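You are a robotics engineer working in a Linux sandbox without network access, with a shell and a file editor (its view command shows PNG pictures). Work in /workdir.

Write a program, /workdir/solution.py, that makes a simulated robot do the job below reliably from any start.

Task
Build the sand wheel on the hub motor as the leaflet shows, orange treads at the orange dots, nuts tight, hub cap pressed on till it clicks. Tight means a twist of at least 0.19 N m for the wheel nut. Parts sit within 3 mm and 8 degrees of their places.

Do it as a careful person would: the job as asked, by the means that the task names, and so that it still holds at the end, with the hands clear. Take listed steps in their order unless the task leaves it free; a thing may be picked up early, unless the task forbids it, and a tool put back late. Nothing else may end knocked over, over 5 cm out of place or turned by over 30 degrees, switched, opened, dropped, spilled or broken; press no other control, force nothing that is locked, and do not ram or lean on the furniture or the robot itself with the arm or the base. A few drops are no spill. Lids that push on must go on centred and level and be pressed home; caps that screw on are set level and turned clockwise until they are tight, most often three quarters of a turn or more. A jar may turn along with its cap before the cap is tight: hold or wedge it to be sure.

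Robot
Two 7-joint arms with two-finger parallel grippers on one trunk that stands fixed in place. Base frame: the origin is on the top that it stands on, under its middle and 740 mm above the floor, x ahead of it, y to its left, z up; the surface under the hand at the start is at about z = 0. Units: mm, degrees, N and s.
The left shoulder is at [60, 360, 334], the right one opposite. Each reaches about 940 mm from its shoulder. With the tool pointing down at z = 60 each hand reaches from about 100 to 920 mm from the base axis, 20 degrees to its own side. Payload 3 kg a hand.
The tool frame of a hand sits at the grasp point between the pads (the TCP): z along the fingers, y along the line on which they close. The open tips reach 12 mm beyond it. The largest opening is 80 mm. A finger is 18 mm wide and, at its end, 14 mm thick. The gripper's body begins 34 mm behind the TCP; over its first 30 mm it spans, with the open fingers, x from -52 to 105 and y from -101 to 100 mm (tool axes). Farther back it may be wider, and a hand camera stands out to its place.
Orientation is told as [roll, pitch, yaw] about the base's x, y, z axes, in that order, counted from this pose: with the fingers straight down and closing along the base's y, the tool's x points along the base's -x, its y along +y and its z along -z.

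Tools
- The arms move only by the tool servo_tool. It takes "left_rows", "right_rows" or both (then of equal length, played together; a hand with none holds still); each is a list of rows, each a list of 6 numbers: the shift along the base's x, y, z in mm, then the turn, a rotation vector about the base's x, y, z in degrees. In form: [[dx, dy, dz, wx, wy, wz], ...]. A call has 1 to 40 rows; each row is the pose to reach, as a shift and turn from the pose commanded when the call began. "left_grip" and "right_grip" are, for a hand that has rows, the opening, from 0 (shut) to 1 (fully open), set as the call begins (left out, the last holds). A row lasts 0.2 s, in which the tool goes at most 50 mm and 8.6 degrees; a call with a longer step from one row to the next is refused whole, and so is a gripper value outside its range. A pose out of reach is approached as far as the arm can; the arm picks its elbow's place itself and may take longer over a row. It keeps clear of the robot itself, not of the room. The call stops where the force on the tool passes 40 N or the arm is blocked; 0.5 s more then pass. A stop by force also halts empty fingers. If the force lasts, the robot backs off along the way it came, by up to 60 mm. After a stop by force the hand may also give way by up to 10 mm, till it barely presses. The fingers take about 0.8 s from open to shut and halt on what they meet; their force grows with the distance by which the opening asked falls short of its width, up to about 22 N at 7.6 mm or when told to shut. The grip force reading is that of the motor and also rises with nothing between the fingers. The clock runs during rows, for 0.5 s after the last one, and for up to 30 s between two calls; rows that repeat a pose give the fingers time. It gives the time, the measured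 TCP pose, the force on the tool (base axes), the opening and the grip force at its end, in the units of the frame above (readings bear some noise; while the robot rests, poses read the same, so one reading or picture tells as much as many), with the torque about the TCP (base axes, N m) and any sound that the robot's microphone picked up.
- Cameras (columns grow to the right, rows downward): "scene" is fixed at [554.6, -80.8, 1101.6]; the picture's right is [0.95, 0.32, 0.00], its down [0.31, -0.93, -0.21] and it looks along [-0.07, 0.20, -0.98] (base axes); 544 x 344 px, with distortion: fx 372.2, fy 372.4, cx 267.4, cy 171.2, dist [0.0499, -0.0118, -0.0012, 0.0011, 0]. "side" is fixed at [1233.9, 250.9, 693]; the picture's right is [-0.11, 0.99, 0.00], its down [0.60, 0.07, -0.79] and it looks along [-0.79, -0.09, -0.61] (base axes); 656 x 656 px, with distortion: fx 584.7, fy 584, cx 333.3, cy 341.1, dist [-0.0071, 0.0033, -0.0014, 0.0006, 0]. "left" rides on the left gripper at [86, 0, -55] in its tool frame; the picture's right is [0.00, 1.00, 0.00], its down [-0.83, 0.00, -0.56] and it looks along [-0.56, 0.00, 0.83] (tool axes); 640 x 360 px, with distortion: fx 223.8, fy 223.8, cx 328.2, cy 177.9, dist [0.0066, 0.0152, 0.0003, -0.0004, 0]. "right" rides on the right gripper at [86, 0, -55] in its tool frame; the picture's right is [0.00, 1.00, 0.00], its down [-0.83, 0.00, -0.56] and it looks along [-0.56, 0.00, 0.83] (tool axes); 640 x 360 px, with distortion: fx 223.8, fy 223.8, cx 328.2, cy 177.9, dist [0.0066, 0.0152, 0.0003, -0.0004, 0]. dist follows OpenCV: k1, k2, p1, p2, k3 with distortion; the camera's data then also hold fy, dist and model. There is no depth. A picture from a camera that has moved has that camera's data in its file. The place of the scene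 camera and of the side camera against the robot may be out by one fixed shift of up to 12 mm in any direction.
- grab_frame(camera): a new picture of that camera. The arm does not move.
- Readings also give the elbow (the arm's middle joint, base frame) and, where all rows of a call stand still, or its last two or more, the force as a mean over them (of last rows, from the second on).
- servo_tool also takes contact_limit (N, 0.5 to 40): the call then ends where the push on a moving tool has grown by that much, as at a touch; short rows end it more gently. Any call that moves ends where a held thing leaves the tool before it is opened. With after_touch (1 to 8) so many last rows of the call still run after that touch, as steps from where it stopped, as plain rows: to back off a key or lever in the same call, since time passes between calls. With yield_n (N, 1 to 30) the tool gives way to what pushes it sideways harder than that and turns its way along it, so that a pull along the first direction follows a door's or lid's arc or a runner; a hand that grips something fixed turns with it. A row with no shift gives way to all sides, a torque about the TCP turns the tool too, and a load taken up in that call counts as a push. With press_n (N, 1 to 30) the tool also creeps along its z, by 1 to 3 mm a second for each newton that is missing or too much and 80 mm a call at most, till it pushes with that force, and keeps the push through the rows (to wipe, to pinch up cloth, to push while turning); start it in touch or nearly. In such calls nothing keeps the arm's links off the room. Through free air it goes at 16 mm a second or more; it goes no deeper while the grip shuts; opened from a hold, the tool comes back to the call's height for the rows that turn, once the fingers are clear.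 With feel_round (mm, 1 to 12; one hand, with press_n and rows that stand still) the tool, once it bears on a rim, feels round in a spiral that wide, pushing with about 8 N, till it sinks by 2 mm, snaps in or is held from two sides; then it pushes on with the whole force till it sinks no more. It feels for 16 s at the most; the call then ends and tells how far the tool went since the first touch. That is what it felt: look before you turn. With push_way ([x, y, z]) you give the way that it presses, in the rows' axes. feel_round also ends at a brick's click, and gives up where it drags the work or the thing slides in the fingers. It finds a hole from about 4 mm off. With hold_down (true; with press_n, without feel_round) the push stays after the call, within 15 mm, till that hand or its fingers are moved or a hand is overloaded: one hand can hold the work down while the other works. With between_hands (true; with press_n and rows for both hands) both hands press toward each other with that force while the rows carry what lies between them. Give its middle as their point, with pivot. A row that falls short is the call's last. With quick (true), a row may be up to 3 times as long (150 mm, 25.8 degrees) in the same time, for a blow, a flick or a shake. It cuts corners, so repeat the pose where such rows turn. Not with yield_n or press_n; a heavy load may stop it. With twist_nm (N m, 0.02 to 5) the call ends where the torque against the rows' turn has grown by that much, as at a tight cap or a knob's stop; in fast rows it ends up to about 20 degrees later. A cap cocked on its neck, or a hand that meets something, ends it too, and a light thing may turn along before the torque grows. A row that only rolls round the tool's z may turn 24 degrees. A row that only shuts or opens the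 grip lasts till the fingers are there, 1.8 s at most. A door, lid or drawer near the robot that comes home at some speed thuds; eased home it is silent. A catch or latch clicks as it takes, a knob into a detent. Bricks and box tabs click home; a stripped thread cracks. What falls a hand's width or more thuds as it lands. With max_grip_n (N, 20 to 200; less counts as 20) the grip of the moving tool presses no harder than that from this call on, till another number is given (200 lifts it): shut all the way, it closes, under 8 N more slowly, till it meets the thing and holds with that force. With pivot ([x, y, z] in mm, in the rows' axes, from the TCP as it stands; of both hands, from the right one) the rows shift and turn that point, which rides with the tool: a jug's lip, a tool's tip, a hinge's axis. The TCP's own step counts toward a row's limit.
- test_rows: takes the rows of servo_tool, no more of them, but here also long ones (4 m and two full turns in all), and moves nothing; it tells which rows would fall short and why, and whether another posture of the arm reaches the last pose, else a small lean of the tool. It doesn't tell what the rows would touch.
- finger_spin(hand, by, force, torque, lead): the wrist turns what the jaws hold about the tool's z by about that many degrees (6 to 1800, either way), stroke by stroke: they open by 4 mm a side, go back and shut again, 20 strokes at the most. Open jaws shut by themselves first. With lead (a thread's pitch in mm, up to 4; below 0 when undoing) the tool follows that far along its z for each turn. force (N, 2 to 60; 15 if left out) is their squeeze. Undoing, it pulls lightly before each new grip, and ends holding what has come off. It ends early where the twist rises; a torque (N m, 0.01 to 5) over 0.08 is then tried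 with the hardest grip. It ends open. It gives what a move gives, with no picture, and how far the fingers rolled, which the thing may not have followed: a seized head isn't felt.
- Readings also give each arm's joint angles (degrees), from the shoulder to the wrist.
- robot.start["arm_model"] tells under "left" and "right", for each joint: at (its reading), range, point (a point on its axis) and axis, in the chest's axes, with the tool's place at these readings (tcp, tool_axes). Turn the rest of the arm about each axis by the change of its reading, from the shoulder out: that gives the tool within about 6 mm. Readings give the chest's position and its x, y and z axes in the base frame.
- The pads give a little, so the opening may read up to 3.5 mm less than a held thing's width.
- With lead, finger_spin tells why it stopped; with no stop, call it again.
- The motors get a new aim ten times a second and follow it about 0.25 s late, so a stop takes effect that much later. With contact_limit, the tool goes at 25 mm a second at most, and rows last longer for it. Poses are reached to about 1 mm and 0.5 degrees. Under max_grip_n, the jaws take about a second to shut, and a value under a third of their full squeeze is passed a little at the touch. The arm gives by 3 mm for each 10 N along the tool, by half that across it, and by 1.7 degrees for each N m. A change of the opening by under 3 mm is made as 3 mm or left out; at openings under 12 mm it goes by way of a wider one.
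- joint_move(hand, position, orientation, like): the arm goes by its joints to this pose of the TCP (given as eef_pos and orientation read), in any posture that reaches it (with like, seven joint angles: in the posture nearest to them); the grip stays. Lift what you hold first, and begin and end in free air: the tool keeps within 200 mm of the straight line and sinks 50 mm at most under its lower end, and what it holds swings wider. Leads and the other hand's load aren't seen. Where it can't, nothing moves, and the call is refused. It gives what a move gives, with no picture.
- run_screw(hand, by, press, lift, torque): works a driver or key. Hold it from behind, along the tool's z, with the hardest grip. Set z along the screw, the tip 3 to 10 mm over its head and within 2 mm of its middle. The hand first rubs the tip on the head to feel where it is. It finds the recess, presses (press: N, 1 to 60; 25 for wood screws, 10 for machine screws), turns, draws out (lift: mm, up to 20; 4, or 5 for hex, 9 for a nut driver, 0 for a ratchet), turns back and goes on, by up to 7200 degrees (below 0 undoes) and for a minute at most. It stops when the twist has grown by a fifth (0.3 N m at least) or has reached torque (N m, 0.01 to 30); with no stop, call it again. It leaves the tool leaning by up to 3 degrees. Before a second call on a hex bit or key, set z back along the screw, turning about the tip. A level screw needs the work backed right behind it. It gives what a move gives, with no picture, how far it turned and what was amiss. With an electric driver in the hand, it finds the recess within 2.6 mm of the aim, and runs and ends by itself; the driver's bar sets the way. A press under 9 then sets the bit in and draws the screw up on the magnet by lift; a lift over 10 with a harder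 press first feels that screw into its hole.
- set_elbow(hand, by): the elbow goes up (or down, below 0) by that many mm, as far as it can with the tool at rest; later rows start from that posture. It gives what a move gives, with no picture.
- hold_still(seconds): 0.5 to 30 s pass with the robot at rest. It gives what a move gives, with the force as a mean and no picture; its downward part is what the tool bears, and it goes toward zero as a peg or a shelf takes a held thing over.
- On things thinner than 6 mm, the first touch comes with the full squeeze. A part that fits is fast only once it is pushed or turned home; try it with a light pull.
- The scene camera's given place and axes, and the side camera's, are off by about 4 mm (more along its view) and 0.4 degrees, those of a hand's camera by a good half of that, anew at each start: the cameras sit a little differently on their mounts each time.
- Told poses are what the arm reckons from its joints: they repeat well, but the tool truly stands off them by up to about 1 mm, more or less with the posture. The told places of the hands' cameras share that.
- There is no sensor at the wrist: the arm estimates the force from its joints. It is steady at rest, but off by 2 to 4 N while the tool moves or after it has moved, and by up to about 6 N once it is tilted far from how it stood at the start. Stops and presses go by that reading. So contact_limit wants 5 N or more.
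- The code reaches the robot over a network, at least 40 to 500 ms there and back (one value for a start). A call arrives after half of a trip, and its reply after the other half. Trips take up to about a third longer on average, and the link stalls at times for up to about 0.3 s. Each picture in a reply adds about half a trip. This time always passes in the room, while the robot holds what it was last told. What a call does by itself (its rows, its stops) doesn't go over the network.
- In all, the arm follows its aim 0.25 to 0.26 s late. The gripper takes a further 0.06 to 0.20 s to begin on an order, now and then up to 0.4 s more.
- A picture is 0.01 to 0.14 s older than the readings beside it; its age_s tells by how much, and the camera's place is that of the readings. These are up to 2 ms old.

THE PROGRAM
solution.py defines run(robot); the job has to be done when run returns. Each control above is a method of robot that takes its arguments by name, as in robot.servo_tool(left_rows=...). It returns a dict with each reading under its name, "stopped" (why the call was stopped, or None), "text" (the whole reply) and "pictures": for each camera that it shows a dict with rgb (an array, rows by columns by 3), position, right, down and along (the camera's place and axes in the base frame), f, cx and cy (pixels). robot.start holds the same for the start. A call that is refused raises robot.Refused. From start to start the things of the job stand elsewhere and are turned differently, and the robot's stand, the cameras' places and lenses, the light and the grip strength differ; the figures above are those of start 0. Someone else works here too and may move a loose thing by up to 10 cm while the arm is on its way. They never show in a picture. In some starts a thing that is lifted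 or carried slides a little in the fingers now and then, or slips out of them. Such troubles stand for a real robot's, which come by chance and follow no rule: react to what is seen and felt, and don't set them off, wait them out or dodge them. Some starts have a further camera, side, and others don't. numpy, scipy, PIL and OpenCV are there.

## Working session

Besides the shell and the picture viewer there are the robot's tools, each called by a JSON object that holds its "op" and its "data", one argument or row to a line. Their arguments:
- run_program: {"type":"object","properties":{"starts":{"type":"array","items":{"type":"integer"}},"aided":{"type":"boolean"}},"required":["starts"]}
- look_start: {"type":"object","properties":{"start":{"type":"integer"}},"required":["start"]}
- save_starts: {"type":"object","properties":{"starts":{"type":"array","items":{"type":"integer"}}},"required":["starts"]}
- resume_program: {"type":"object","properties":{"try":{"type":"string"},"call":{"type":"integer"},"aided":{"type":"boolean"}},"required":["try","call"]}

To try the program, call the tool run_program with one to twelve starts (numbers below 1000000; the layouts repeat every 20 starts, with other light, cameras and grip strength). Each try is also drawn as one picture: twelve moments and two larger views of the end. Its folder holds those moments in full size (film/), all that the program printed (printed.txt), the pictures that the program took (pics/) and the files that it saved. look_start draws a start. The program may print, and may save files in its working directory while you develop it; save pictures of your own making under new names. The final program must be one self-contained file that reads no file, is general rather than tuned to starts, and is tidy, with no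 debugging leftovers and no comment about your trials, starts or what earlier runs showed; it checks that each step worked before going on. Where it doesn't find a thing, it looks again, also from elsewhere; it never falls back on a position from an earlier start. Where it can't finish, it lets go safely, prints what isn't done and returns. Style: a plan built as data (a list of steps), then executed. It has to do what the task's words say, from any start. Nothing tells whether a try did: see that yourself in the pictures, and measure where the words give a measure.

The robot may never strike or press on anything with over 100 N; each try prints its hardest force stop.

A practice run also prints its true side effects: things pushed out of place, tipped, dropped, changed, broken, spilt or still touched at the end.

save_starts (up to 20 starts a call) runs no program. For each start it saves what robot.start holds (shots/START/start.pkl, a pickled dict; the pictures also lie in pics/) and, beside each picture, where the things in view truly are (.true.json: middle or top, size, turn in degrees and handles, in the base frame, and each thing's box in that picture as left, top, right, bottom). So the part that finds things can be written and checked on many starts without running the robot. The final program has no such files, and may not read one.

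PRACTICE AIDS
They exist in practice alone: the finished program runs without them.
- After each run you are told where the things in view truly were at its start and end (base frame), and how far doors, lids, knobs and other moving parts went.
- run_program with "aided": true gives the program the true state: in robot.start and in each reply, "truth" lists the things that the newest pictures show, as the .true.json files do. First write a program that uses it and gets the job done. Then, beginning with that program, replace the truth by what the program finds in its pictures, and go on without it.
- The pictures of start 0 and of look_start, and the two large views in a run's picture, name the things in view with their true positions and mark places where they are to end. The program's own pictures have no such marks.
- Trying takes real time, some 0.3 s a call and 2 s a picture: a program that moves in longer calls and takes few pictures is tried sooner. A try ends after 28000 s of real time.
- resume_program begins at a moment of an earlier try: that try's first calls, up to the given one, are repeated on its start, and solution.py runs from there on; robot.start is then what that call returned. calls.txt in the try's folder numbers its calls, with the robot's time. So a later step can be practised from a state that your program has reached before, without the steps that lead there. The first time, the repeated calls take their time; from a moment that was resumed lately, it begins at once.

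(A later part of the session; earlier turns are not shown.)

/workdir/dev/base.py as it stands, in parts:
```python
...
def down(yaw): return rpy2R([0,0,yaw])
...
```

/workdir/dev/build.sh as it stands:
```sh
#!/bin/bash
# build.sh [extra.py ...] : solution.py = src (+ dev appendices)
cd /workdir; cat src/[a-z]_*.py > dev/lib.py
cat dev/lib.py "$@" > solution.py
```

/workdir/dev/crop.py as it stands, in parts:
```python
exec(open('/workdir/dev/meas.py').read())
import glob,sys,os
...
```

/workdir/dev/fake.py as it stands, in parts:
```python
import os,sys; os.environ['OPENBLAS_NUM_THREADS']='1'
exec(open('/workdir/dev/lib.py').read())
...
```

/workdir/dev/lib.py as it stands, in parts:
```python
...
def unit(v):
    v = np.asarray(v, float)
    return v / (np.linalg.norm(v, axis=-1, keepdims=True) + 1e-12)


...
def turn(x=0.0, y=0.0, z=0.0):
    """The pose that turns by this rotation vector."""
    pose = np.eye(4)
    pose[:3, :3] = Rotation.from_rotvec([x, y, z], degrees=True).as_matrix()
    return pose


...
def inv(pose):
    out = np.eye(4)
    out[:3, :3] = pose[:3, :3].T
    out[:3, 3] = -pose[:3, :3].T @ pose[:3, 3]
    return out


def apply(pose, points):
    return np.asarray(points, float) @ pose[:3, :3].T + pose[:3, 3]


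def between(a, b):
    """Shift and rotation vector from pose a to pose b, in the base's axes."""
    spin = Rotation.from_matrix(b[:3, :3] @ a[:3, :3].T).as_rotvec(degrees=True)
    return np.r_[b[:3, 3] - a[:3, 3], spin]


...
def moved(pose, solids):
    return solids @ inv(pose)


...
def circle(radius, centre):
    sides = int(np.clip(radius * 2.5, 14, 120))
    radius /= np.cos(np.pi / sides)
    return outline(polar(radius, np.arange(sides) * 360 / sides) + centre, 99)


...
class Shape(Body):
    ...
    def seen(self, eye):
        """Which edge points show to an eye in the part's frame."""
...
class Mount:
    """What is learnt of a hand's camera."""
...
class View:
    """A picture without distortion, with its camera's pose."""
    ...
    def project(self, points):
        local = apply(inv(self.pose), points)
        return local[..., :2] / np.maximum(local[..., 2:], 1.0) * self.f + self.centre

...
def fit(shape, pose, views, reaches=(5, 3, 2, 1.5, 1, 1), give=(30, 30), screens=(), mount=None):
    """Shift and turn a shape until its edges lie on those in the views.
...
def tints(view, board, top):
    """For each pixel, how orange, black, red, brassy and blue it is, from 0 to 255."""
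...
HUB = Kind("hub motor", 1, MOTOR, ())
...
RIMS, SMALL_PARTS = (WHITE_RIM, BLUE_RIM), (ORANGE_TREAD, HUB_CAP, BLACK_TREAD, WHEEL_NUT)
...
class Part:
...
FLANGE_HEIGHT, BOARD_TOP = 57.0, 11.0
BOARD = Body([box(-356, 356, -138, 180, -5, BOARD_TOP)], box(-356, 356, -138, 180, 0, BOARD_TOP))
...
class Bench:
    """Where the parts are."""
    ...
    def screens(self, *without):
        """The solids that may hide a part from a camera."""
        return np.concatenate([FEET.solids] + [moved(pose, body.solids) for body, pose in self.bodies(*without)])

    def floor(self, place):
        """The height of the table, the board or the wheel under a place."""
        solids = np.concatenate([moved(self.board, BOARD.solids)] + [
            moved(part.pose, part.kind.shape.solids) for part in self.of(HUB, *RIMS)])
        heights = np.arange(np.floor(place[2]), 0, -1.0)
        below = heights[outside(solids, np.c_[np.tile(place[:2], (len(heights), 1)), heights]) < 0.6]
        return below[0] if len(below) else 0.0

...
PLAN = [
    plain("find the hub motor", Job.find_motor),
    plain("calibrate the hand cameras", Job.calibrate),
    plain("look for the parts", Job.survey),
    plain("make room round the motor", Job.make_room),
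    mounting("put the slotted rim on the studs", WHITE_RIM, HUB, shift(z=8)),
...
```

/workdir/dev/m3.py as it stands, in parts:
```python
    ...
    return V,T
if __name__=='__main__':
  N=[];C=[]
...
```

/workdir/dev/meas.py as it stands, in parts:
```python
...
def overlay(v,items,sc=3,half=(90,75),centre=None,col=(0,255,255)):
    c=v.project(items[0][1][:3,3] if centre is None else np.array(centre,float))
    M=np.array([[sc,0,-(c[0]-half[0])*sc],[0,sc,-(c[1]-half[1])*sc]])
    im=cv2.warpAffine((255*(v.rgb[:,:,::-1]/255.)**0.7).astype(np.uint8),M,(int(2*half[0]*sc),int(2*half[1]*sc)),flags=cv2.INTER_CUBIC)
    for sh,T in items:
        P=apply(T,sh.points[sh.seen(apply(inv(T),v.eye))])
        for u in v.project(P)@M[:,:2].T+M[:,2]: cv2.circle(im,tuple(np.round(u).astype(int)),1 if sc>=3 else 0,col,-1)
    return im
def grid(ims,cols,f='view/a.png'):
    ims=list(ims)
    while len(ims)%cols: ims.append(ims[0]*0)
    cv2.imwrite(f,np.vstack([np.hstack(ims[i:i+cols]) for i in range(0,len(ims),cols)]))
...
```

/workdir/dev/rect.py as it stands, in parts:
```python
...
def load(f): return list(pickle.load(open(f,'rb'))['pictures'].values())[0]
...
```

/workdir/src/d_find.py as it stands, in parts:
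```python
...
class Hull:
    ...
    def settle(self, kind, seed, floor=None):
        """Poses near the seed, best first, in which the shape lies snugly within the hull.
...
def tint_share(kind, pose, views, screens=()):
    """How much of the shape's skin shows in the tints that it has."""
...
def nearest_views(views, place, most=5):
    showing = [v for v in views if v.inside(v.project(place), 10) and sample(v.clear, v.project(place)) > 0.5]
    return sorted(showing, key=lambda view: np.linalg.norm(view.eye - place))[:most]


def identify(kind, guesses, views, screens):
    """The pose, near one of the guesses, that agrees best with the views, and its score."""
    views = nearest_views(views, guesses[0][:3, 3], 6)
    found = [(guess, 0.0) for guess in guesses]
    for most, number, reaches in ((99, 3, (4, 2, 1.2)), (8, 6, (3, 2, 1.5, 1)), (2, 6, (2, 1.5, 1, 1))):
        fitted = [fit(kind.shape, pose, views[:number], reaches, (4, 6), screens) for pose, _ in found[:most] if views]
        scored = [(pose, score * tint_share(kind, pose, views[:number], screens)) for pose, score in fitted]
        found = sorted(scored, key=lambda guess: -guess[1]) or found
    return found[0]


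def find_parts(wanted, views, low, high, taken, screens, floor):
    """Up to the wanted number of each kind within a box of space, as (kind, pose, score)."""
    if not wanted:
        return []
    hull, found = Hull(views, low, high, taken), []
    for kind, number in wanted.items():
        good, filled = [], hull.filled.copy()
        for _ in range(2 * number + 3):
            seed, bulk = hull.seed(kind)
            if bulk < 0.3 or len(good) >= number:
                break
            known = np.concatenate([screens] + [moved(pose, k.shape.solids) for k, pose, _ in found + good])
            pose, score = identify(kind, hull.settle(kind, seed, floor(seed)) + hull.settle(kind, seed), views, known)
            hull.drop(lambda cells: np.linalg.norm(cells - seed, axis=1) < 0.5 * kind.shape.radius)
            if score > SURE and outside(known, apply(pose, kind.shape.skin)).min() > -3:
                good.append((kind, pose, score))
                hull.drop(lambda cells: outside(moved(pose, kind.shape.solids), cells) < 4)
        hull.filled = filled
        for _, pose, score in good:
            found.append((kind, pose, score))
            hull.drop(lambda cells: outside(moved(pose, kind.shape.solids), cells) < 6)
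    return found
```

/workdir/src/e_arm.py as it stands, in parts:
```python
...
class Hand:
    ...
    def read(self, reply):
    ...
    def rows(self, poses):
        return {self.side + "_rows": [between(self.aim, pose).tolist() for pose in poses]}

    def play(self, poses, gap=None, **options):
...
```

```bash
cd /workdir && cut -c1-210 runs/020_start3/log.txt | grep -v "^.\{11\}      "; echo; cut -c1-210 runs/020_start16/log.txt
```

```text
   0     0 find the hub motor [cpu 2 real 0]
   5     6 calibrate the hand cameras [cpu 3 real 6]
  17    22    test left_ left hand would fall short: row 23, 24, 25, 26, 27, 28, 29, 30, 31 (row 23: the arm would meet the robot's body; short by 0.0 mm and 83.0 degrees; another posture of the arm reaches the
  18    22    test left_ left hand would fall short: row 23, 24, 25, 26, 27, 28, 29, 30, 31 (row 23: the arm would meet the robot's body; short by 0.0 mm and 83.0 degrees; another posture of the arm reaches the
  19    22    test left_ left hand would fall short: row 26, 27, 28, 29, 30, 31, 32, 33, 34, 35, 36, 37 (row 26: the arm would meet the robot's body; short by 0.0 mm and 86.0 degrees; another posture of the arm
  25    30    test right right hand would fall short: row 24, 25, 26, 27, 28 (row 24: joint 2, 7 at its end (1 is at the shoulder); short by 2.0 mm and 41.0 degrees; another posture of the arm reaches the last 
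  26    30    test right right hand would fall short: row 24, 25, 26, 27, 28 (row 24: joint 2, 7 at its end (1 is at the shoulder); short by 2.0 mm and 41.0 degrees; another posture of the arm reaches the last 
  27    30    test right right hand would fall short: row 25, 26, 27, 28, 29, 30, 31 (row 25: joint 2, 7 at its end (1 is at the shoulder); short by 3.0 mm and 35.0 degrees; another posture of the arm reaches t
  28    30    test right right hand would fall short: row 24, 25, 26, 27, 28, 29, 30, 31 (row 24: joint 2, 7 at its end (1 is at the shoulder); short by 4.0 mm and 32.0 degrees; another posture of the arm reach
  29    30    test right right hand would fall short: row 24, 25, 26, 27, 28, 29, 30, 31 (row 24: joint 2, 7 at its end (1 is at the shoulder); short by 4.0 mm and 32.0 degrees; another posture of the arm reach
  30    30    test right right hand would fall short: row 24, 25, 26, 27, 28, 29, 33, 34 (row 24: joint 2, 7 at its end (1 is at the shoulder); short by 2.0 mm and 30.0 degrees; another posture of the arm reach
  39    41   trouble: the right camera showed the motor in only 2 views [cpu 5 real 41]
  39    41 calibrate the hand cameras [cpu 5 real 41]
  51    58    test left_ left hand would fall short: row 23, 24, 25, 26, 27, 28, 29, 30, 31 (row 23: the arm would meet the robot's body; short by 0.0 mm and 83.0 degrees; another posture of the arm reaches the
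  52    58    test left_ left hand would fall short: row 23, 24, 25, 26, 27, 28, 29, 30, 31 (row 23: the arm would meet the robot's body; short by 0.0 mm and 83.0 degrees; another posture of the arm reaches the
  53    58    test left_ left hand would fall short: row 26, 27, 28, 29, 30, 31, 32, 33, 34, 35, 36, 37 (row 26: the arm would meet the robot's body; short by 0.0 mm and 86.0 degrees; another posture of the arm
  59    69    joint_move None None
  60    69    test right right hand would fall short: row 24, 25, 26, 27, 28 (row 24: joint 2, 7 at its end (1 is at the shoulder); short by 2.0 mm and 41.0 degrees; another posture of the arm reaches the last 
  61    69    test right right hand would fall short: row 24, 25, 26, 27, 28 (row 24: joint 2, 7 at its end (1 is at the shoulder); short by 2.0 mm and 41.0 degrees; another posture of the arm reaches the last 
  62    69    test right right hand would fall short: row 25, 26, 27, 28, 29, 30, 31 (row 25: joint 2, 7 at its end (1 is at the shoulder); short by 3.0 mm and 35.0 degrees; another posture of the arm reaches t
  63    69    test right right hand would fall short: row 24, 25, 26, 27, 28, 29, 30, 31 (row 24: joint 2, 7 at its end (1 is at the shoulder); short by 4.0 mm and 32.0 degrees; another posture of the arm reach
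  64    69    test right right hand would fall short: row 24, 25, 26, 27, 28, 29, 30, 31 (row 24: joint 2, 7 at its end (1 is at the shoulder); short by 4.0 mm and 32.0 degrees; another posture of the arm reach
  65    69    test right right hand would fall short: row 24, 25, 26, 27, 28, 29, 33, 34 (row 24: joint 2, 7 at its end (1 is at the shoulder); short by 2.0 mm and 30.0 degrees; another posture of the arm reach
  74    81 look for the parts [cpu 8 real 78]
  74    81    mounts [0.94, -0.84, 0.8, -0.01, 0.08, -0.06] [-0.42, 2.05, 10.13, -0.07, 0.21, 0.04] [-0.9 -0.3  0.2] terr [0.3 0.5 0. ] tilt 0/0 -0.15
 115   118    stock 13 views [77, 80, 83, 86, 89, 92, 95, 100, 103, 106, 109, 112, 115] 48s missing {}
 115   118 make room round the motor [cpu 57 real 164]
 118   153    see l  black tread 0.50 n1 d[ 1.  -0.6  1.   0.   0.7 -0.9] terr [ 0.4 -0.1  0.5] tilt 1/0
 118   153    grip l black tread at [560.  39.  44.] w52 lean 0 gap+14 cost 1.4 spot [ 4.6  0.  17. ] along [ 0.  0. -1.]
 121   159    got 52.1 off [-1.  -0.5  0.2] F[1.6, -0.7, 2.7] j[  32   32    1  118   -2   30 -144]
 124   162    see lH black tread 0.51 n1 d[ 0.3 -0.   0.1  0.4  1.8  0.4] terr [ 0.9 -0.4  0.7] tilt 2/0
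 124   162    SET_DOWN
 127   168    see lH black tread 0.53 n1 d[ 0.9  0.7 -0.2  0.1 -0.   0. ] terr [-0.6  0.9  1. ] tilt 0/2
 133   176    see l  black tread 0.04 n1 d[ 1.1  1.8 -0.6 -2.2  1.1  3.1] terr [-41.5  16.5  14.6] tilt 2/90
 133   176 put the slotted rim on the studs [cpu 59 real 209]
 133   176    SEARCH
 146   190    test left_ left hand would fall short: row 24, 25, 26, 27, 28, 29, 30, 31, 32, 33, 34, 35, 36 (row 24: joint 2, 7 at its end (1 is at the shoulder); short by 2.0 mm and 87.0 degrees; another postu
 147   190    test left_ left hand would fall short: row 24, 25, 26, 27, 28, 29, 30, 31, 32, 33, 34, 35, 36 (row 24: joint 2, 7 at its end (1 is at the shoulder); short by 2.0 mm and 87.0 degrees; another postu
 148   190    test left_ left hand would fall short: row 26, 27, 28, 29, 30, 31, 32, 33, 34, 35, 36, 37, 38, 39, 40 (row 26: joint 2, 7 at its end (1 is at the shoulder); short by 1.0 mm and 84.0 degrees; anoth
 151   193    stock 5 views [136, 139, 142, 145, 151] 5s missing {}
 154   204    see l  slotted rim 0.70 n1 d[ 0.4 -0.3 -0.6 -0.2 -0.1 -0.3] terr [ 0.5  0.4 -1.3] tilt 0/0
 154   204    grip l slotted rim at [712. -38.  18.] w40 lean 0 gap+14 cost 1.5 spot [ 0.  0. 22.] along [ 0.  0. -1.]
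 157   210    got 39.5 off [-1.2  0.1  0.6] F[0.0, -0.8, 1.2] j[ 32  62   0  64   0  54 -39]
 160   213    see lH slotted rim 0.54 n1 d[-0.6 -0.4  0.6 -0.3 -0.1  0.4] terr [ 0.3  0.8 -1.2] tilt 0/0
 163   217    see lH slotted rim 0.48 n1 d[ 1.2 -0.2  0.   0.1 -0.1 -0. ] terr [ 0.2 -0.2 -0.4] tilt 0/0
 163   217    anchor [-0.2 -0.1 -0.  -0.   0.  -0. ]
 166   220    see lH slotted rim 0.49 n1 d[-0.  0.  0. -0. -0.  0.] terr [ 0.1  0.1 -0.6] tilt 0/0
 166   220    anchor [-0.2 -0.1 -0.  -0.   0.  -0. ]
 168   227    let go at [-0.4 -0.2  4.5 -0.2 -0.3 -0. ] F [1.4, -2.3, -0.4]
 171   230    see l  slotted rim 0.65 n1 d[-0.1  0.4 -1.   0.4 -0.2  0.2] terr [-0.1  0.8 -1. ] tilt 0/0
 171   230 put an orange tread in slot 1 [cpu 66 real 267]
 174   238    see l  orange tread 0.51 n1 d[ 0.1  0.6  0.3 -0.1 -0.4  0.6] terr [-0.6  1.6 -0.3] tilt 1/0
 174   238    grip l orange tread at [600. 210.  33.] w52 lean 0 gap+14 cost 1.5 spot [ 4.6  0.  17. ] along [ 0.  0. -1.]
 177   244    got 52.1 off [-1.4  0.6 -0. ] F[1.2, 0.2, 0.9] j[ 28  30 -11 124  13  27 -60]
 180   246    see lH orange tread 0.48 n1 d[-0.2 -0.7 -0.4 -0.3 -0.4 -0.6] terr [ 0.1  0.8 -0.7] tilt 0/0
 183   251    see lH orange tread 0.47 n1 d[ 0.7 -0.1 -0.2 -0.4  0.3 -0.5] terr [-0.5 -0.7 -0.3] tilt 0/0
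 183   251    anchor [ 0.3 -0.5  0.  -0.  -0.   0. ]
 186   255    see lH orange tread 0.47 n1 d[0.3 0.2 0.4 0.1 0.1 0. ] terr [-0.  -0.2 -0.1] tilt 0/0
 186   255    anchor [ 0.6 -0.3  0.2  0.   0.  -0. ]
 189   260    let go at [-0.7  0.2  1.3 -0.2 -0.1  0.2] F [1.3, 0.5, 2.1]
 192   264    see l  orange tread 0.58 n1 d[-0.7  0.2  1.  -0.5  0.5  0.8] terr [ 0.2  0.2 -0.2] tilt 0/0
 192   264 put an orange tread in slot 4 [cpu 70 real 301]
 197   275    see r  orange tread 0.63 n1 d[ 0.2 -0.3  0.3  0.1  0.4  0.2] terr [0.4 0.6 0.8] tilt 0/0
 197   275    grip r orange tread at [213.  86.  46.] w52 lean 0 gap+14 cost 4.1 spot [ 4.6  0.  17. ] along [ 0.  0. -1.]
 200   281    got 52.1 off [ 0.9  0.3 -0.5] F[-1.0, -0.5, -0.3] j[ 35  24  32 140 -32  23   4]
 203   283    see rH orange tread 0.53 n1 d[ 0.2 -0.1  0.4  1.6  0.6  0.1] terr [ 0.5 -0.2  0.4] tilt 2/0
 206   289    see rH orange tread 0.58 n1 d[-1.5 -0.4 -0.1  0.2  0.9 -0.2] terr [0.3 0.9 1.2] tilt 1/2
 206   289    anchor [-0.2  0.3  0.3 -0.1 -0.   0.1]
 209   293    see rH orange tread 0.57 n1 d[ 0.5  0.  -0.3  0.2  0.8 -0.3] terr [0.7 0.7 0.5] tilt 1/1
 209   293    anchor [ 0.1  0.4  0.1 -0.1  0.   0.1]
 212   298    let go at [ 0.9  0.1  1.8  0.1 -0.2  0.2] F [0.1, -0.5, 1.6]
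 215   301    see r  orange tread 0.64 n1 d[ 0.4  0.3  2.2  0.  -0.   0.6] terr [0.1 1.1 1.3] tilt 0/0
 215   301 put an orange tread in slot 7 [cpu 74 real 340]
 218   306    see r  orange tread 0.60 n1 d[ 0.3 -0.3  0.2  0.2  0.  -0. ] terr [0.3 0.4 0.9] tilt 0/0
 218   306    grip r orange tread at [687.  86.  46.] w52 lean 0 gap+14 cost 4.1 spot [ 4.6  0.  17. ] along [ 0.  0. -1.]
 221   312    got 52.1 off [ 0.2 -0.3  0.1] F[-0.6, -0.7, 0.3] j[ 16  67  34  60 -36  62 -41]
 224   315    see rH orange tread 0.56 n1 d[-0.4 -0.5  0.3 -0.4  0.3  0.2] terr [ 0.2 -0.   0.5] tilt 0/0
 227   318    see rH orange tread 0.57 n1 d[ 0.   0.2 -0.2  0.1  0.  -0. ] terr [ 0.5 -0.3  0.5] tilt 0/0
 227   318    anchor [ 0.7 -0.4  0.  -0.   0.   0.1]
 230   322    see rH orange tread 0.57 n1 d[-0.3 -0.4  0.3 -0.2  0.   0.1] terr [0.5 0.2 0.8] tilt 0/0
 230   322    anchor [ 0.3 -0.7  0.2  0.   0.1  0.3]
 233   327    let go at [0.  0.1 1.6 0.  0.1 0.2] F [-1.3, -1.2, 0.6]
 236   330    see r  orange tread 0.60 n1 d[ 0.3  0.3  1.  -0.5  0.2  0. ] terr [ 0.4 -0.2  0.7] tilt 0/0
 236   330 put a black tread in slot 2 [cpu 75 real 371]

   0     0 find the hub motor [cpu 1 real 0]
   5     6 calibrate the hand cameras [cpu 3 real 6]
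  17    26    test left_ left hand would fall short: row 23, 24, 25, 26, 27, 28, 29, 30, 31 (row 23: the arm would meet the robot's body; short by 0.0 mm and 81.0 degrees; another posture of the arm reaches the
  18    26    test left_ left hand would fall short: row 23, 24, 25, 26, 27, 28, 29, 30, 31 (row 23: the arm would meet the robot's body; short by 0.0 mm and 81.0 degrees; another posture of the arm reaches the
  19    26    test left_ left hand would fall short: row 26, 27, 28, 29, 30, 31, 32, 33, 34, 35, 36, 37 (row 26: the arm would meet the robot's body; short by 1.0 mm and 84.0 degrees; another posture of the arm
  25    36    test right right hand would fall short: row 24, 25, 26, 27, 28 (row 24: joint 2, 7 at its end (1 is at the shoulder); short by 2.0 mm and 42.0 degrees; another posture of the arm reaches the last 
  26    36    test right right hand would fall short: row 24, 25, 26, 27, 28 (row 24: joint 2, 7 at its end (1 is at the shoulder); short by 2.0 mm and 42.0 degrees; another posture of the arm reaches the last 
  27    36    test right right hand would fall short: row 25, 26, 27, 28, 29, 30, 31 (row 25: joint 2, 7 at its end (1 is at the shoulder); short by 2.0 mm and 36.0 degrees; another posture of the arm reaches t
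  28    36    test right right hand would fall short: row 24, 25, 26, 27, 28, 29, 30, 31 (row 24: joint 2, 7 at its end (1 is at the shoulder); short by 2.0 mm and 33.0 degrees; another posture of the arm reach
  29    36    test right right hand would fall short: row 24, 25, 26, 27, 28, 29, 30, 31 (row 24: joint 2, 7 at its end (1 is at the shoulder); short by 2.0 mm and 33.0 degrees; another posture of the arm reach
  30    36    test right right hand would fall short: row 24, 25, 26, 27, 28, 29, 32, 33, 34 (row 24: joint 2, 7 at its end (1 is at the shoulder); short by 2.0 mm and 31.0 degrees; another posture of the arm r
  39    52 look for the parts [cpu 5 real 48]
  39    52    mounts [-0.24, -1.92, 3.43, -0.18, 0.07, -0.02] [1.53, -1.06, -0.48, -0.04, 0.06, -0.19] [-0.3 -0.6 -0.2] terr [0.2 0.2 0.2] tilt 0/0 -0.07
  75    94    test left_ left hand would fall short: row 3, 4 (row 3: the arm is stretched; short by 5.0 mm and 0.0 degrees; no clear posture reaches the last pose from here; it does with the tool turned by [0.
  76    94    test left_ left hand would fall short: row 3, 4 (row 3: the arm is stretched; short by 5.0 mm and 0.0 degrees; no clear posture reaches the last pose from here; it does with the tool turned by [0.
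  77    94    test left_ left hand would fall short: row 6, 7, 8, 9, 10 (row 6: the arm is stretched; short by 30.0 mm and 1.0 degrees; no clear posture reaches the last pose from here; it does with the tool tu
  78    94    test left_ left hand would fall short: row 3, 4 (row 3: the arm is stretched; short by 11.0 mm and 0.0 degrees; no clear posture reaches the last pose from here; it does with the tool turned by [0
  79    94    test left_ left hand would fall short: row 3, 4 (row 3: the arm is stretched; short by 11.0 mm and 0.0 degrees; no clear posture reaches the last pose from here; it does with the tool turned by [0
  80    94    test left_ left hand would fall short: row 6, 7, 8, 9 (row 6: the arm is stretched; short by 30.0 mm and 1.0 degrees; no clear posture reaches the last pose from here; it does with the tool turned
  83   101    stock 12 views [42, 45, 48, 51, 54, 57, 60, 65, 68, 71, 74, 83] 48s missing {}
  83   101       slotted rim [762. -37.  19.] terr [ 0.5  0.6 -0.1] tilt 0/0
  83   101       outer rim [238. -38.  21.] terr [ 0.3  0.3 -0.2] tilt 0/0
  83   101       orange tread [742. 135.  35.] terr [ 1.8  9.3 -0.2] tilt 119/59
  83   101       orange tread [677. 255.  17.] terr [ 0.9  0.5 -0.3] tilt 90/90
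  83   101       orange tread [264.  86.  46.] terr [0.5 0.7 0.7] tilt 0/0
  83   101       hub cap [170. 212.  11.] terr [ 1.1 -0.  -0.7] tilt 0/0
  83   101       black tread [739. 195.  26.] terr [0.7 0.9 0. ] tilt 102/103
  83   101       black tread [801. 252.  11.] terr [0.6 0.1 0.3] tilt 90/90
  83   101       black tread [180.  86.  46.] terr [0.5 0.9 0.7] tilt 0/0
  83   101       black tread [821.  86.  45.] terr [ 0.7  0.6 -0.1] tilt 0/0
  83   101       black tread [654.  86.  45.] terr [0.4 0.5 0.2] tilt 0/0
  83   101       black tread [346.  86.  46.] terr [0.5 0.7 0.7] tilt 0/0
  83   101       wheel nut [271. 223.  13.] terr [ 0.9 -0.1  0.6] tilt 0/0
  83   101       wheel nut [319. 238.  12.] terr [ 0.7 -0.1  0.5] tilt 0/0
  83   101       wheel nut [350. 163.  24.] terr [0.7 0.3 0.7] tilt 0/0
  83   101 make room round the motor [cpu 55 real 145]
  83   101 put the slotted rim on the studs [cpu 56 real 146]
  88   141    see r  slotted rim 0.71 n1 d[-0.  -0.1 -0.4 -0.   0.2 -0.2] terr [ 0.5  0.5 -0.5] tilt 0/0
  88   141    grip r slotted rim at [762. -38.  18.] w40 lean 0 gap+14 cost 1.8 spot [ 0.  0. 22.] along [ 0.  0. -1.]
  91   148    got 39.4 off [0.5 0.6 0.4] F[-0.4, 0.6, 0.5] j[  14   66   17   59  -19   57 -138]
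  94   152    see rH slotted rim 0.59 n1 d[-0.6  1.   0.1 -0.   0.1 -0. ] terr [ 0.1  0.8 -0.4] tilt 0/0
  97   158    see rH slotted rim 0.54 n1 d[-0.3 -0.4 -0.5  0.   0.1 -0.4] terr [ 0.5 -0.1 -0.2] tilt 0/0
  97   158    anchor [-0.3  0.2 -0.   0.   0.  -0. ]
 100   162    see rH slotted rim 0.54 n1 d[-0.   0.   0.3  0.  -0.   0.4] terr [ 0.4 -0.1 -0.6] tilt 0/0
 100   162    anchor [-0.  0. -0.  0.  0. -0.]
 102   169    let go at [0.3 0.7 4.2 0.1 0.1 0.4] F [0.1, 0.8, -1.0]
 105   173    see r  slotted rim 0.65 n1 d[ 0.3  0.5 -0.9  0.2 -0.  -0.4] terr [ 0.5  0.8 -0.6] tilt 0/0
 105   173 put an orange tread in slot 1 [cpu 58 real 206]
 108   179    see r  orange tread 0.60 n1 d[-0.2  0.4 -0.2 -0.3  0.4 -0. ] terr [0.3 1.1 0.5] tilt 1/0
 108   179    grip r orange tread at [263.  86.  45.] w52 lean 0 gap+14 cost 4.0 spot [ 4.6  0.  17. ] along [ 0.  0. -1.]
 111   186    got 52.2 off [0.4 0.9 0.1] F[1.5, 0.7, 0.7] j[ 49  22  15 137 -15  22 -14]
 114   189    see rH orange tread 0.49 n1 d[ 0.9 -0.1 -0.1  0.   0.3 -0.2] terr [0.9 0.6 0.7] tilt 0/0
 117   195    see rH orange tread 0.53 n1 d[-0.6  0.6  0.7 -1.3 -0.8 -0.5] terr [-0.1  0.6  0.8] tilt 1/0
 117   195    anchor [-0.   0.2  0.1  0.   0.   0.1]
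 120   200    see rH orange tread 0.50 n1 d[-0.1 -0.3  0.2  0.   0.  -0.2] terr [-0.5  0.8  1.2] tilt 0/1
 120   200    anchor [-0.  -0.2 -0.   0.  -0.   0.1]
 122   204    let go at [ 1.1  0.8  1.6 -0.3  0.2 -0.1] F [-0.8, -0.5, 6.9]
 125   209    see r  orange tread 0.57 n1 d[ 0.1  1.4  1.9 -0.1  0.1  1. ] terr [-0.2  0.2  1.1] tilt 0/0
 125   209 put an orange tread in slot 4 [cpu 61 real 244]
 130   220    see l  orange tread 0.24 n1 d[ 1.   0.6 -0.   0.3  2.3  1.9] terr [ 2.6  9.9 -0.1] tilt 119/60
 130   220   trouble: the orange tread at [742. 135.  35.] is not as it was seen before [cpu 63 real 253]
 130   220 put an orange tread in slot 4 [cpu 63 real 253]
 130   220    SEARCH
 143   236    test left_ left hand would fall short: row 24, 25, 26, 27, 28, 29, 30, 31, 32, 33, 34, 35, 36, 37, 38, 39, 40 (row 24: joint 7 at its end (1 is at the shoulder); short by 0.0 mm and 114.0 degrees;
 144   236    test left_ left hand would fall short: row 24, 25, 26, 27, 28, 29, 30, 31, 32, 33, 34, 35, 36, 37, 38, 39, 40 (row 24: joint 7 at its end (1 is at the shoulder); short by 0.0 mm and 114.0 degrees;
 145   236    test left_ left hand would fall short: row 24, 25, 26, 27, 28, 29, 30, 31, 32, 33, 34, 35, 36, 37, 38, 39, 40 (row 24: joint 7 at its end (1 is at the shoulder); short by 0.0 mm and 116.0 degrees;
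 146   236    test left_ left hand would fall short: row 24, 25, 26, 27, 28, 29, 30, 31, 32, 33, 34, 35, 36 (row 24: joint 7 at its end (1 is at the shoulder); short by 0.0 mm and 113.0 degrees; another posture
 147   236    test left_ left hand would fall short: row 24, 25, 26, 27, 28, 29, 30, 31, 32, 33, 34, 35, 36 (row 24: joint 7 at its end (1 is at the shoulder); short by 0.0 mm and 113.0 degrees; another posture
 148   236    test left_ left hand would fall short: row 26, 27, 28, 29, 30, 31, 32, 33, 34, 35, 36, 37, 38, 39, 40 (row 26: joint 7 at its end (1 is at the shoulder); short by 0.0 mm and 116.0 degrees; another
 153   248    stock 5 views [133, 136, 139, 142, 153] 6s missing {}
 153   248       orange tread [677. 254.  18.] terr [ 0.5 -0.1  0.7] tilt 89/90
 153   248       black tread [739. 194.  26.] terr [ 0.2 -0.4  0.4] tilt 103/103
 153   248       black tread [801. 252.  10.] terr [ 0.5 -0.   0.1] tilt 90/90
 153   248       black tread [820.  86.  46.] terr [-0.   1.   0.7] tilt 0/0
 153   248       black tread [654.  86.  46.] terr [0.3 0.9 0.9] tilt 0/0
 153   248       orange tread [741. 135.  37.] terr [0.5 9.4 2. ] tilt 120/60
 158   266    see l  orange tread 0.20 n1 d[ 0.5  0.8 -2.2  2.1  3.7  1.9] terr [ 0.7 10.2  0.1] tilt 122/60
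 158   266   trouble: the orange tread at [741. 135.  37.] is not as it was seen before [cpu 72 real 292]
 158   266 put an orange tread in slot 4 [cpu 72 real 292]
 158   266    SEARCH
 171   282    test left_ left hand would fall short: row 24, 25, 26, 27, 28, 29, 30, 31, 32, 33, 34, 35, 36, 37, 38, 39, 40 (row 24: joint 1, 7 at its end (1 is at the shoulder); short by 1.0 mm and 165.0 degre
 172   282    test left_ left hand would fall short: row 24, 25, 26, 27, 28, 29, 30, 31, 32, 33, 34, 35, 36, 37, 38, 39, 40 (row 24: joint 1, 7 at its end (1 is at the shoulder); short by 1.0 mm and 165.0 degre
 173   282    test left_ left hand would fall short: row 24, 25, 26, 27, 28, 29, 30, 31, 32, 33, 34, 35, 36, 37, 38, 39, 40 (row 24: joint 1, 7 at its end (1 is at the shoulder); short by 2.0 mm and 161.0 degre
 174   282    test left_ left hand would fall short: row 24, 25, 26, 27, 28, 29, 30, 31, 32, 33, 34, 35, 36 (row 24: joint 1, 7 at its end (1 is at the shoulder); short by 2.0 mm and 164.0 degrees; another post
 175   282    test left_ left hand would fall short: row 24, 25, 26, 27, 28, 29, 30, 31, 32, 33, 34, 35, 36 (row 24: joint 1, 7 at its end (1 is at the shoulder); short by 2.0 mm and 164.0 degrees; another post
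 176   282    test left_ left hand would fall short: row 26, 27, 28, 29, 30, 31, 32, 33, 34, 35, 36, 37, 38, 39, 40 (row 26: joint 1, 7 at its end (1 is at the shoulder); short by 2.0 mm and 161.0 degrees; anot
 179   292    joint_move None None
 182   298    stock 5 views [161, 164, 167, 170, 182] 6s missing {}
 182   298       orange tread [676. 255.  17.] terr [ 0.2  0.8 -0.2] tilt 89/90
 182   298       black tread [738. 195.  25.] terr [ 0.2  0.2 -0.4] tilt 103/103
 182   298       black tread [801. 253.  10.] terr [ 0.4  1.  -0.7] tilt 90/90
 182   298       black tread [820.  87.  45.] terr [ 0.1  1.6 -0.1] tilt 0/0
 182   298       black tread [654.  87.  45.] terr [0.2 1.2 0.1] tilt 0/0
 182   298       orange tread [741. 136.  36.] terr [ 0.4 10.   1.1] tilt 120/60
 187   317    see l  orange tread 0.29 n1 d[ 2.6  1.8  2.7  3.7 -0.9  3.1] terr [ 2.7 11.8  4.2] tilt 123/60
 187   317    grip l orange tread at [744. 138.  39.] w52 lean 21 gap+14 cost 4.5 spot [  1.7   0.  -14.8] along [ 1.  -0.   0.3]
 190   324    got 50.6 off [-0.2 -0.2 -0.3] F[0.1, 1.7, 1.4] j[ 14  64  12  58 -24  77 -55]
 193   328    see lH orange tread 0.19 n1 d[-0.4 -1.3 -0.9 -1.1  3.6 -1. ] terr [ 0.4 11.5  2.5] tilt 122/59
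 193   328    see lH orange tread 0.19 n60 d[-0.4 -1.3 -0.9 -1.1  3.6 -1. ] terr [ 0.4 11.5  2.5] tilt 122/59
 193   328    HAND_OVER
 196   334    see lH orange tread 0.16 n1 d[-1.  -1.9  1.4 -0.9 -1.9 -1.6] terr [ 1.4  6.  -8.6] tilt 52/129
 196   334    see lH orange tread 0.19 n60 d[-0.6 -1.3 -8.5 -1.3  0.3 -1.9] terr [  1.6   6.5 -18.4] tilt 51/129
 199   340    see r  orange tread 0.28 n1 d[ 1.7 -0.2  3.2 -2.8 -0.  -4.7] terr [ 3.9  6.5 -6.8] tilt 50/129
 199   340    grip r orange tread at [690. 120. 215.] w52 lean 53 gap+14 cost 0.0 spot [ 4.6  0.  17. ] along [ 0.  0. -1.]
 202   347    got 50.6 off [-1.   1.  -0.6] F[-4.2, 1.1, 1.2] j[33 40 -4 85 71 49 73]
 207   355    see rH orange tread 0.24 n1 d[ 1.8 -0.2 -2.4 -5.1 -0.4 -1.5] terr [  1.    6.2 -13.5] tilt 47/129
 207   355    see rH orange tread 0.32 n60 d[ -2.  -11.7  -6.5 -17.1   1.2   2.4] terr [ -2.9  -6.4 -17.5] tilt 35/129
 210   363    see rH orange tread 0.27 n1 d[ 1.3 -1.4  1.2 -0.2 -0.1  1.3] terr [ 3.2 15.2 -8. ] tilt 0/164
 210   363    see rH orange tread 0.30 n60 d[ 0.4 -4.   0.7 -2.   0.6  0.1] terr [ 2.4 12.4 -8.7] tilt 2/164
 210   363    anchor [-0.3 -0.4 -0.1 -0.   0.   0.2]
 213   369    see rH orange tread 0.31 n1 d[-0.3  0.1  0.2 -0.5  0.1 -1.4] terr [ 3.4 12.4 -7.7] tilt 1/166
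 213   369    see rH orange tread 0.31 n60 d[-0.3  0.1  0.2 -0.5  0.1 -1.4] terr [ 3.4 12.4 -7.7] tilt 1/166
 213   369    anchor [-0.2 -0.1 -0.1 -0.1  0.1  0.2]
 216   376 the orange tread stopped 5 mm over its seat [cpu 89 real 392]
 219   379    see rH orange tread 0.31 n1 d[-0.   0.3  0.1  0.8 -0.4  1.3] terr [ 2.5 12.5 -8.5] tilt 1/167
 219   379    see rH orange tread 0.31 n60 d[-0.   0.3  0.1  0.8 -0.4  1.3] terr [ 2.5 12.5 -8.5] tilt 1/167
 219   379    anchor [-0.6 -0.1 -0.1 -0.1  0.   0.2]
 222   402    let go at [-1.7  1.4 -1.1  0.3 -0.8  1.4] F [0.8, 0.2, 8.5]
 225   406    see r  orange tread 0.11 n1 d[ 0.   0.6 -0.2  2.   0.8  2.5] terr [ 4.2 12.  -8.5] tilt 2/180
 229   412    test right right hand would fall short: row 23, 24, 25, 26, 27, 28, 29, 30, 31 (row 23: joint 7 at its end (1 is at the shoulder); short by 0.0 mm and 91.0 degrees; another posture of the arm reac
 230   412    test right right hand would fall short: row 23, 24, 25, 26, 27, 28, 29, 30, 31 (row 23: joint 7 at its end (1 is at the shoulder); short by 0.0 mm and 91.0 degrees; another posture of the arm reac
 231   412    test right right hand would fall short: row 26, 27, 28, 29, 30, 31, 32, 33, 34, 35, 36, 37 (row 26: joint 7 at its end (1 is at the shoulder); short by 0.0 mm and 92.0 degrees; another posture of 
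 232   412    test right right hand would fall short: row 23, 24, 25, 26, 27, 28 (row 23: joint 7 at its end (1 is at the shoulder); short by 0.0 mm and 94.0 degrees; another posture of the arm reaches the last
 233   412    test right right hand would fall short: row 23, 24, 25, 26, 27, 28 (row 23: joint 7 at its end (1 is at the shoulder); short by 0.0 mm and 94.0 degrees; another posture of the arm reaches the last
 234   412    test right right hand would fall short: row 26, 27, 28, 29, 30, 31, 32, 33, 34 (row 26: joint 7 at its end (1 is at the shoulder); short by 0.0 mm and 95.0 degrees; another posture of the arm reac
 242   428   trouble: not in place: orange tread at [500.  82.  88.] [cpu 91 real 464]
```

```bash
cd /workdir
ls runs/020_start3/pics | sed -n 28,45p; sed -n 124,134p runs/020_start3/calls.txt; cat dev/mont.py
```

```text
054_left.png
058_left.json
058_left.png
064_left.json
064_left.png
078_right.json
078_right.png
081_right.json
081_right.png
085_right.json
085_right.png
088_right.json
088_right.png
092_right.json
092_right.png
095_right.json
095_right.png
098_right.json
124 162.2 s grab_frame
125 162.6 s test_rows
126 168.0 s servo_tool
127 168.1 s grab_frame
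128 169.4 s servo_tool
129 171.7 s servo_tool
130 172.9 s servo_tool
131 174.7 s servo_tool
132 176.1 s servo_tool
133 176.2 s grab_frame
134 176.4 s test_rows
import sys,cv2,pickle,numpy as np
# usage: mont.py dir cols scale name[:x0,y0,x1,y1] ...
d=sys.argv[1]; cols=int(sys.argv[2]); sc=float(sys.argv[3]); ims=[]
for a in sys.argv[4:]:
    n,_,c=a.partition(':')
    if n.endswith('.png') or n.endswith('.jpg'): im=cv2.imread(f'{d}/{n}')
    else:
        r=pickle.load(open(f'{d}/{n}.pkl','rb')); im=list(r['pictures'].values())[0]['rgb'][:,:,::-1]
    if c:
        x0,y0,x1,y1=map(int,c.split(',')); im=im[y0:y1,x0:x1]
    im=cv2.resize(im,None,fx=sc,fy=sc,interpolation=cv2.INTER_CUBIC if sc>=1 else cv2.INTER_AREA)
    cv2.putText(im,n,(3,14),0,0.5,(0,255,255),1); ims.append(im)
H=max(i.shape[0] for i in ims); W=max(i.shape[1] for i in ims)
ims=[cv2.copyMakeBorder(i,0,H-i.shape[0],0,W-i.shape[1],0) for i in ims]
while len(ims)%cols: ims.append(ims[0]*0)
cv2.imwrite('/workdir/view/a.png',np.vstack([np.hstack(ims[i:i+cols]) for i in range(0,len(ims),cols)]))
```

```bash
cd /workdir && cat > dev/show.py <<'E'
# show.py RUN cols scale n[:full|:raw] ... : pictures of a dev run with the fits drawn -> view/a.png
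import sys,glob,os; os.environ['OPENBLAS_NUM_THREADS']='1'
exec(open('/workdir/dev/meas.py').read())
KINDS={k.name:k for k in (HUB,)+RIMS+SMALL_PARTS}
class Run:
    def __init__(s,name):
        s.dir=glob.glob(f'/workdir/runs/{name}*')[0]; d=pickle.load(open(s.dir+'/dbg.pkl','rb')); s.meta,s.fits,s.ck=d['meta'],d['fits'],d['ck']
        pics=sorted((p for p in glob.glob(s.dir+'/pics/*.png') if not os.path.basename(p).startswith('000')),key=lambda p:int(os.path.basename(p).split('_')[0]))
        s.pic=dict(zip(sorted(s.meta),pics[-len(s.meta):])); s.mounts={}
    def checkpoint(s,n): return pickle.loads(s.ck[max(k for k in s.ck if k<=n)])
    def bench(s,n):
        c=s.checkpoint(n); b=Bench(); b.board=c['board']; b.parts=[Part(KINDS[k],p,PLAN[i] if isinstance(i,int) else i) for k,p,i in c['parts']]; return b
    def view(s,n,tint=True):
        m=s.meta[n]; c=s.checkpoint(n); mt=s.mounts.setdefault(m['side'],Mount()); mt.error,mt.offset=m['error'],m['offset']
        if not mt.greys: mt.greys=list(c['mounts'][m['side']=='right']['greys'])
        v=View({**m['pic'],'rgb':cv2.imread(s.pic[n])[:,:,::-1].copy()},mt,m['tool'],m['gap']); v.truth=m['truth']; v.tool=m['tool']; v.n=n
        if tint and c['board'] is not None: v.tints=tints(v,moved(c['board'],BOARD.solids),BOARD_TOP)
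        return v
if __name__=='__main__' and sys.argv[0].endswith('show.py'):
    R=Run(sys.argv[1]); cols=int(sys.argv[2]); sc=float(sys.argv[3]); ims=[]
    for a in sys.argv[4:]:
        n,_,mode=a.partition(':'); n=int(n); v=R.view(n,False)
        items=[(KINDS[k].shape,p) for m,k,_,p,_ in R.fits if abs(m)==n and (m>0 or mode=='full')]
        if mode in('full','raw') or not items:
            im=(255*(v.rgb[:,:,::-1]/255.)**0.7).astype(np.uint8); im=cv2.resize(im,None,fx=sc,fy=sc,interpolation=cv2.INTER_CUBIC)
            for sh,T in (items if mode!='raw' else []):
                for u in v.project(apply(T,sh.points[sh.seen(apply(inv(T),v.eye))])): cv2.circle(im,tuple(np.round(np.clip(u,-9,9999)*sc).astype(int)),0,(0,255,255),-1)
        else: im=overlay(v,items[-1:] if mode!='bare' else [],sc,(100,80),items[-1][1][:3,3])
        cv2.putText(im,a,(3,14),0,0.5,(0,255,0),1); ims.append(im)
    H=max(i.shape[0] for i in ims); W=max(i.shape[1] for i in ims)
    grid([cv2.copyMakeBorder(i,0,H-i.shape[0],0,W-i.shape[1],0) for i in ims],cols)
E
python3 dev/show.py 020_start3 2 0.9 127:full 133:full 118:full 136:raw
```

```text
(no output)
```

View /workdir/view/a.png

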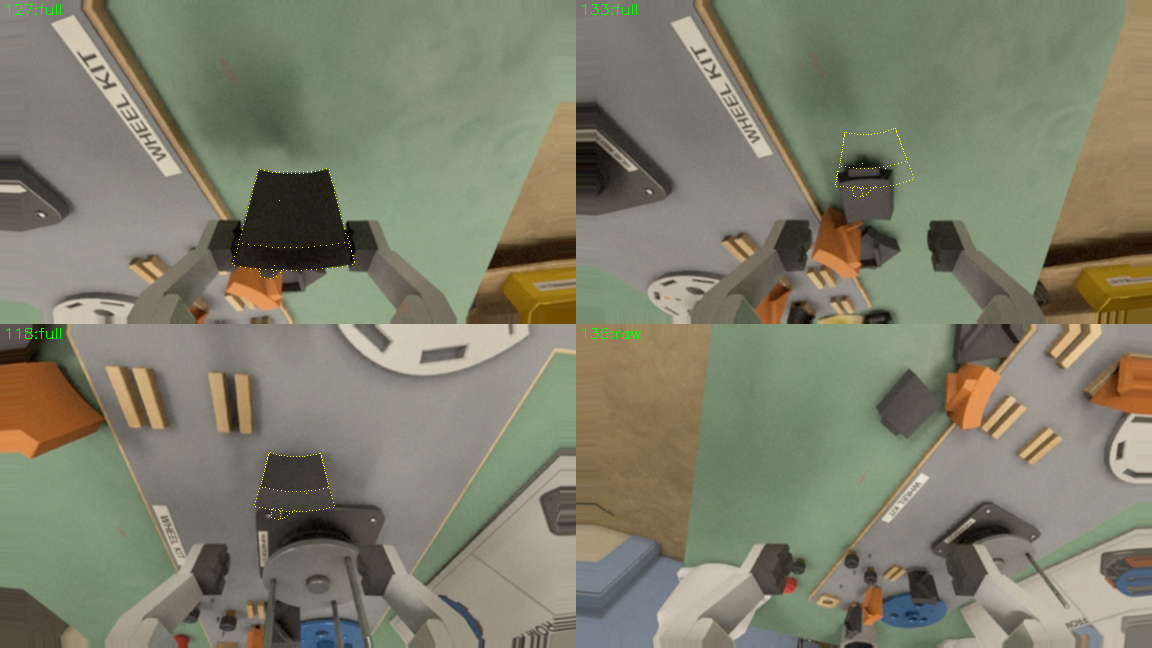

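```bash
cd /workdir && cat > dev/ed.py <<'E'
def sub(f,a,b,n=1):
    p='/workdir/'+f; s=open(p).read(); assert s.count(a)>=1,(f,a); assert n==0 or s.count(a)==n,(f,a,s.count(a)); open(p,'w').write(s.replace(a,b))
E
python3 - <<'E'
exec(open('/workdir/dev/ed.py').read())
sub('src/e_arm.py','''        return {self.side + "_rows": [between(self.aim, pose).tolist() for pose in poses]}
''','''        """The poses as rows from the present aim; their turn goes on evenly past half a circle."""
        rows = [np.zeros(6)]
        for pose in poses:
            short = between(self.aim, pose)
            long = short - np.r_[0, 0, 0, 360 * unit(short[3:])]
            rows.append(min(short, long, key=lambda row: np.linalg.norm(row - rows[-1])))
        return {self.side + "_rows": [row.tolist() for row in rows[1:]]}
''')
sub('src/d_find.py','''    """The pose, near one of the guesses, that agrees best with the views, and its score."""
    views = nearest_views(views, guesses[0][:3, 3], 6)
    found = [(guess, 0.0) for guess in guesses]
    for most, number, reaches in ((99, 3, (4, 2, 1.2)), (8, 6, (3, 2, 1.5, 1)), (2, 6, (2, 1.5, 1, 1))):
        fitted = [fit(kind.shape, pose, views[:number], reaches, (4, 6), screens) for pose, _ in found[:most] if views]
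        scored = [(pose, score * tint_share(kind, pose, views[:number], screens)) for pose, score in fitted]
        found = sorted(scored, key=lambda guess: -guess[1]) or found
    return found[0]
''','''    """The pose, near one of the guesses, that agrees best with the views, and its score.

    With flips, so many of the best are also tried upside down."""
    views = nearest_views(views, guesses[0][:3, 3], 6)

    def ranked(poses, number, reaches):
        fitted = [fit(kind.shape, pose, views[:number], reaches, (4, 6), screens) for pose in poses]
        return [(pose, score * tint_share(kind, pose, views[:number], screens)) for pose, score in fitted]

    def best(found, most):
        return [pose for pose, _ in sorted(found, key=lambda guess: -guess[1])[:most]]

    if not views:
        return guesses[0], 0.0
    found = ranked(guesses, 3, (4, 2, 1.2))
    found += ranked([pose @ turn(x=180) for pose in best(found, flips)], 3, (4, 2, 1.2))
    found = ranked(best(found, 8), 6, (3, 2, 1.5, 1))
    return max(ranked(best(found, 2), 6, (2, 1.5, 1, 1)), key=lambda guess: guess[1])
''')
sub('src/d_find.py','def identify(kind, guesses, views, screens):','def identify(kind, guesses, views, screens, flips=0):')
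sub('src/d_find.py','''            pose, score = identify(kind, hull.settle(kind, seed, floor(seed)) + hull.settle(kind, seed), views, known)
''','''            guesses = hull.settle(kind, seed, floor(seed)) + hull.settle(kind, seed)
            pose, score = identify(kind, guesses, views, known, flips=4)
''')
E
bash dev/build.sh; cat > /tmp/a.py <<'E'
import sys; sys.argv=['x']; exec(open('/workdir/dev/show.py').read())
for name in ('020_start1/','020_start3','020_start16'):
    R=Run(name); print(name)
    for n,k,_,p,sc in R.fits:
        if n>0 and 'tread' in k:
            v=R.view(n); b=R.bench(n); me=min(b.parts,key=lambda q:np.linalg.norm(q.place-p[:3,3]) if q.kind.name==k else 1e9)
            S=b.screens(me)
            print(n,k[:1],*[f'{identify(KINDS[k],[q],[v],S)[1]:.2f}' for q in (p,p@turn(x=180))],end=' | ')
    print()
E
python3 /tmp/a.py
```

```text
Traceback (most recent call last):
  File "/tmp/a.py", line 3, in <module>
    R=Run(name); print(name)
  File "<string>", line 7, in __init__
NotADirectoryError: [Errno 20] Not a directory: '/workdir/runs/020_start1/log.txt/dbg.pkl'
```

```bash
cd /workdir && sed -i "s#glob.glob(f'/workdir/runs/{name}\*')\[0\]#f'/workdir/runs/{name}'#" dev/show.py && sed -i "s#020_start1/#020_start1#" /tmp/a.py && python3 /tmp/a.py
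```

```text
020_start1
105 o 0.59 0.46 | 111 o 0.49 0.42 | 114 o 0.55 0.45 | 117 o 0.53 0.44 | 123 o 0.60 0.50 | 126 o 0.63 0.50 | 132 o 0.51 0.45 | 135 o 0.51 0.46 | 138 o 0.51 0.45 | 144 o 0.59 0.44 | 147 o 0.59 0.37 | 153 o 0.50 0.34 | 156 o 0.40 0.24 | 159 o 0.59 0.46 | 167 o 0.45 0.38 | 170 o 0.56 0.43 | 173 o 0.55 0.43 | 178 o 0.61 0.44 | 
020_start3
118 b 0.50 0.44 | 124 b 0.52 0.43 | 127 b 0.53 0.45 | 133 b 0.04 0.06 | 174 o 0.51 0.35 | 180 o 0.48 0.29 | 183 o 0.47 0.31 | 186 o 0.47 0.32 | 192 o 0.58 0.38 | 197 o 0.63 0.49 | 203 o 0.53 0.45 | 206 o 0.58 0.48 | 209 o 0.57 0.46 | 215 o 0.63 0.47 | 218 o 0.60 0.48 | 224 o 0.56 0.47 | 227 o 0.57 0.47 | 230 o 0.57 0.45 | 236 o 0.60 0.46 | 
020_start16
108 o 0.60 0.47 | 114 o 0.49 0.43 | 117 o 0.53 0.42 | 120 o 0.50 0.40 | 125 o 0.57 0.47 | 130 o 0.25 0.29 | 158 o 0.19 0.27 | 187 o 0.29 0.31 | 193 o 0.19 0.22 | 193 o 0.19 0.22 | 196 o 0.17 0.17 | 196 o 0.19 0.21 | 199 o 0.28 0.28 | 207 o 0.25 0.21 | 207 o 0.32 0.27 | 210 o 0.27 0.26 | 210 o 0.29 0.26 | 213 o 0.31 0.28 | 213 o 0.31 0.28 | 219 o 0.31 0.29 | 219 o 0.31 0.29 | 225 o 0.12 0.13 | 
```

```bash
cd /workdir && python3 dev/show.py 020_start16 3 2 130 187 193 199 213 225; python3 - <<'E'
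import pickle
d=pickle.load(open('/workdir/runs/020_start16/dbg.pkl','rb'))
print([t for t in d['meta'][130]['truth'] if t['name']=='orange tread'][0])
E
```

```text
{'name': 'orange tread', 'centre': [740.0, 131.0, 34.0], 'size': [28.0, 52.0, 58.0], 'yaw': -92.0, 'tilt': 60, 'foot_top_z': [7.0, 61.0]}
```

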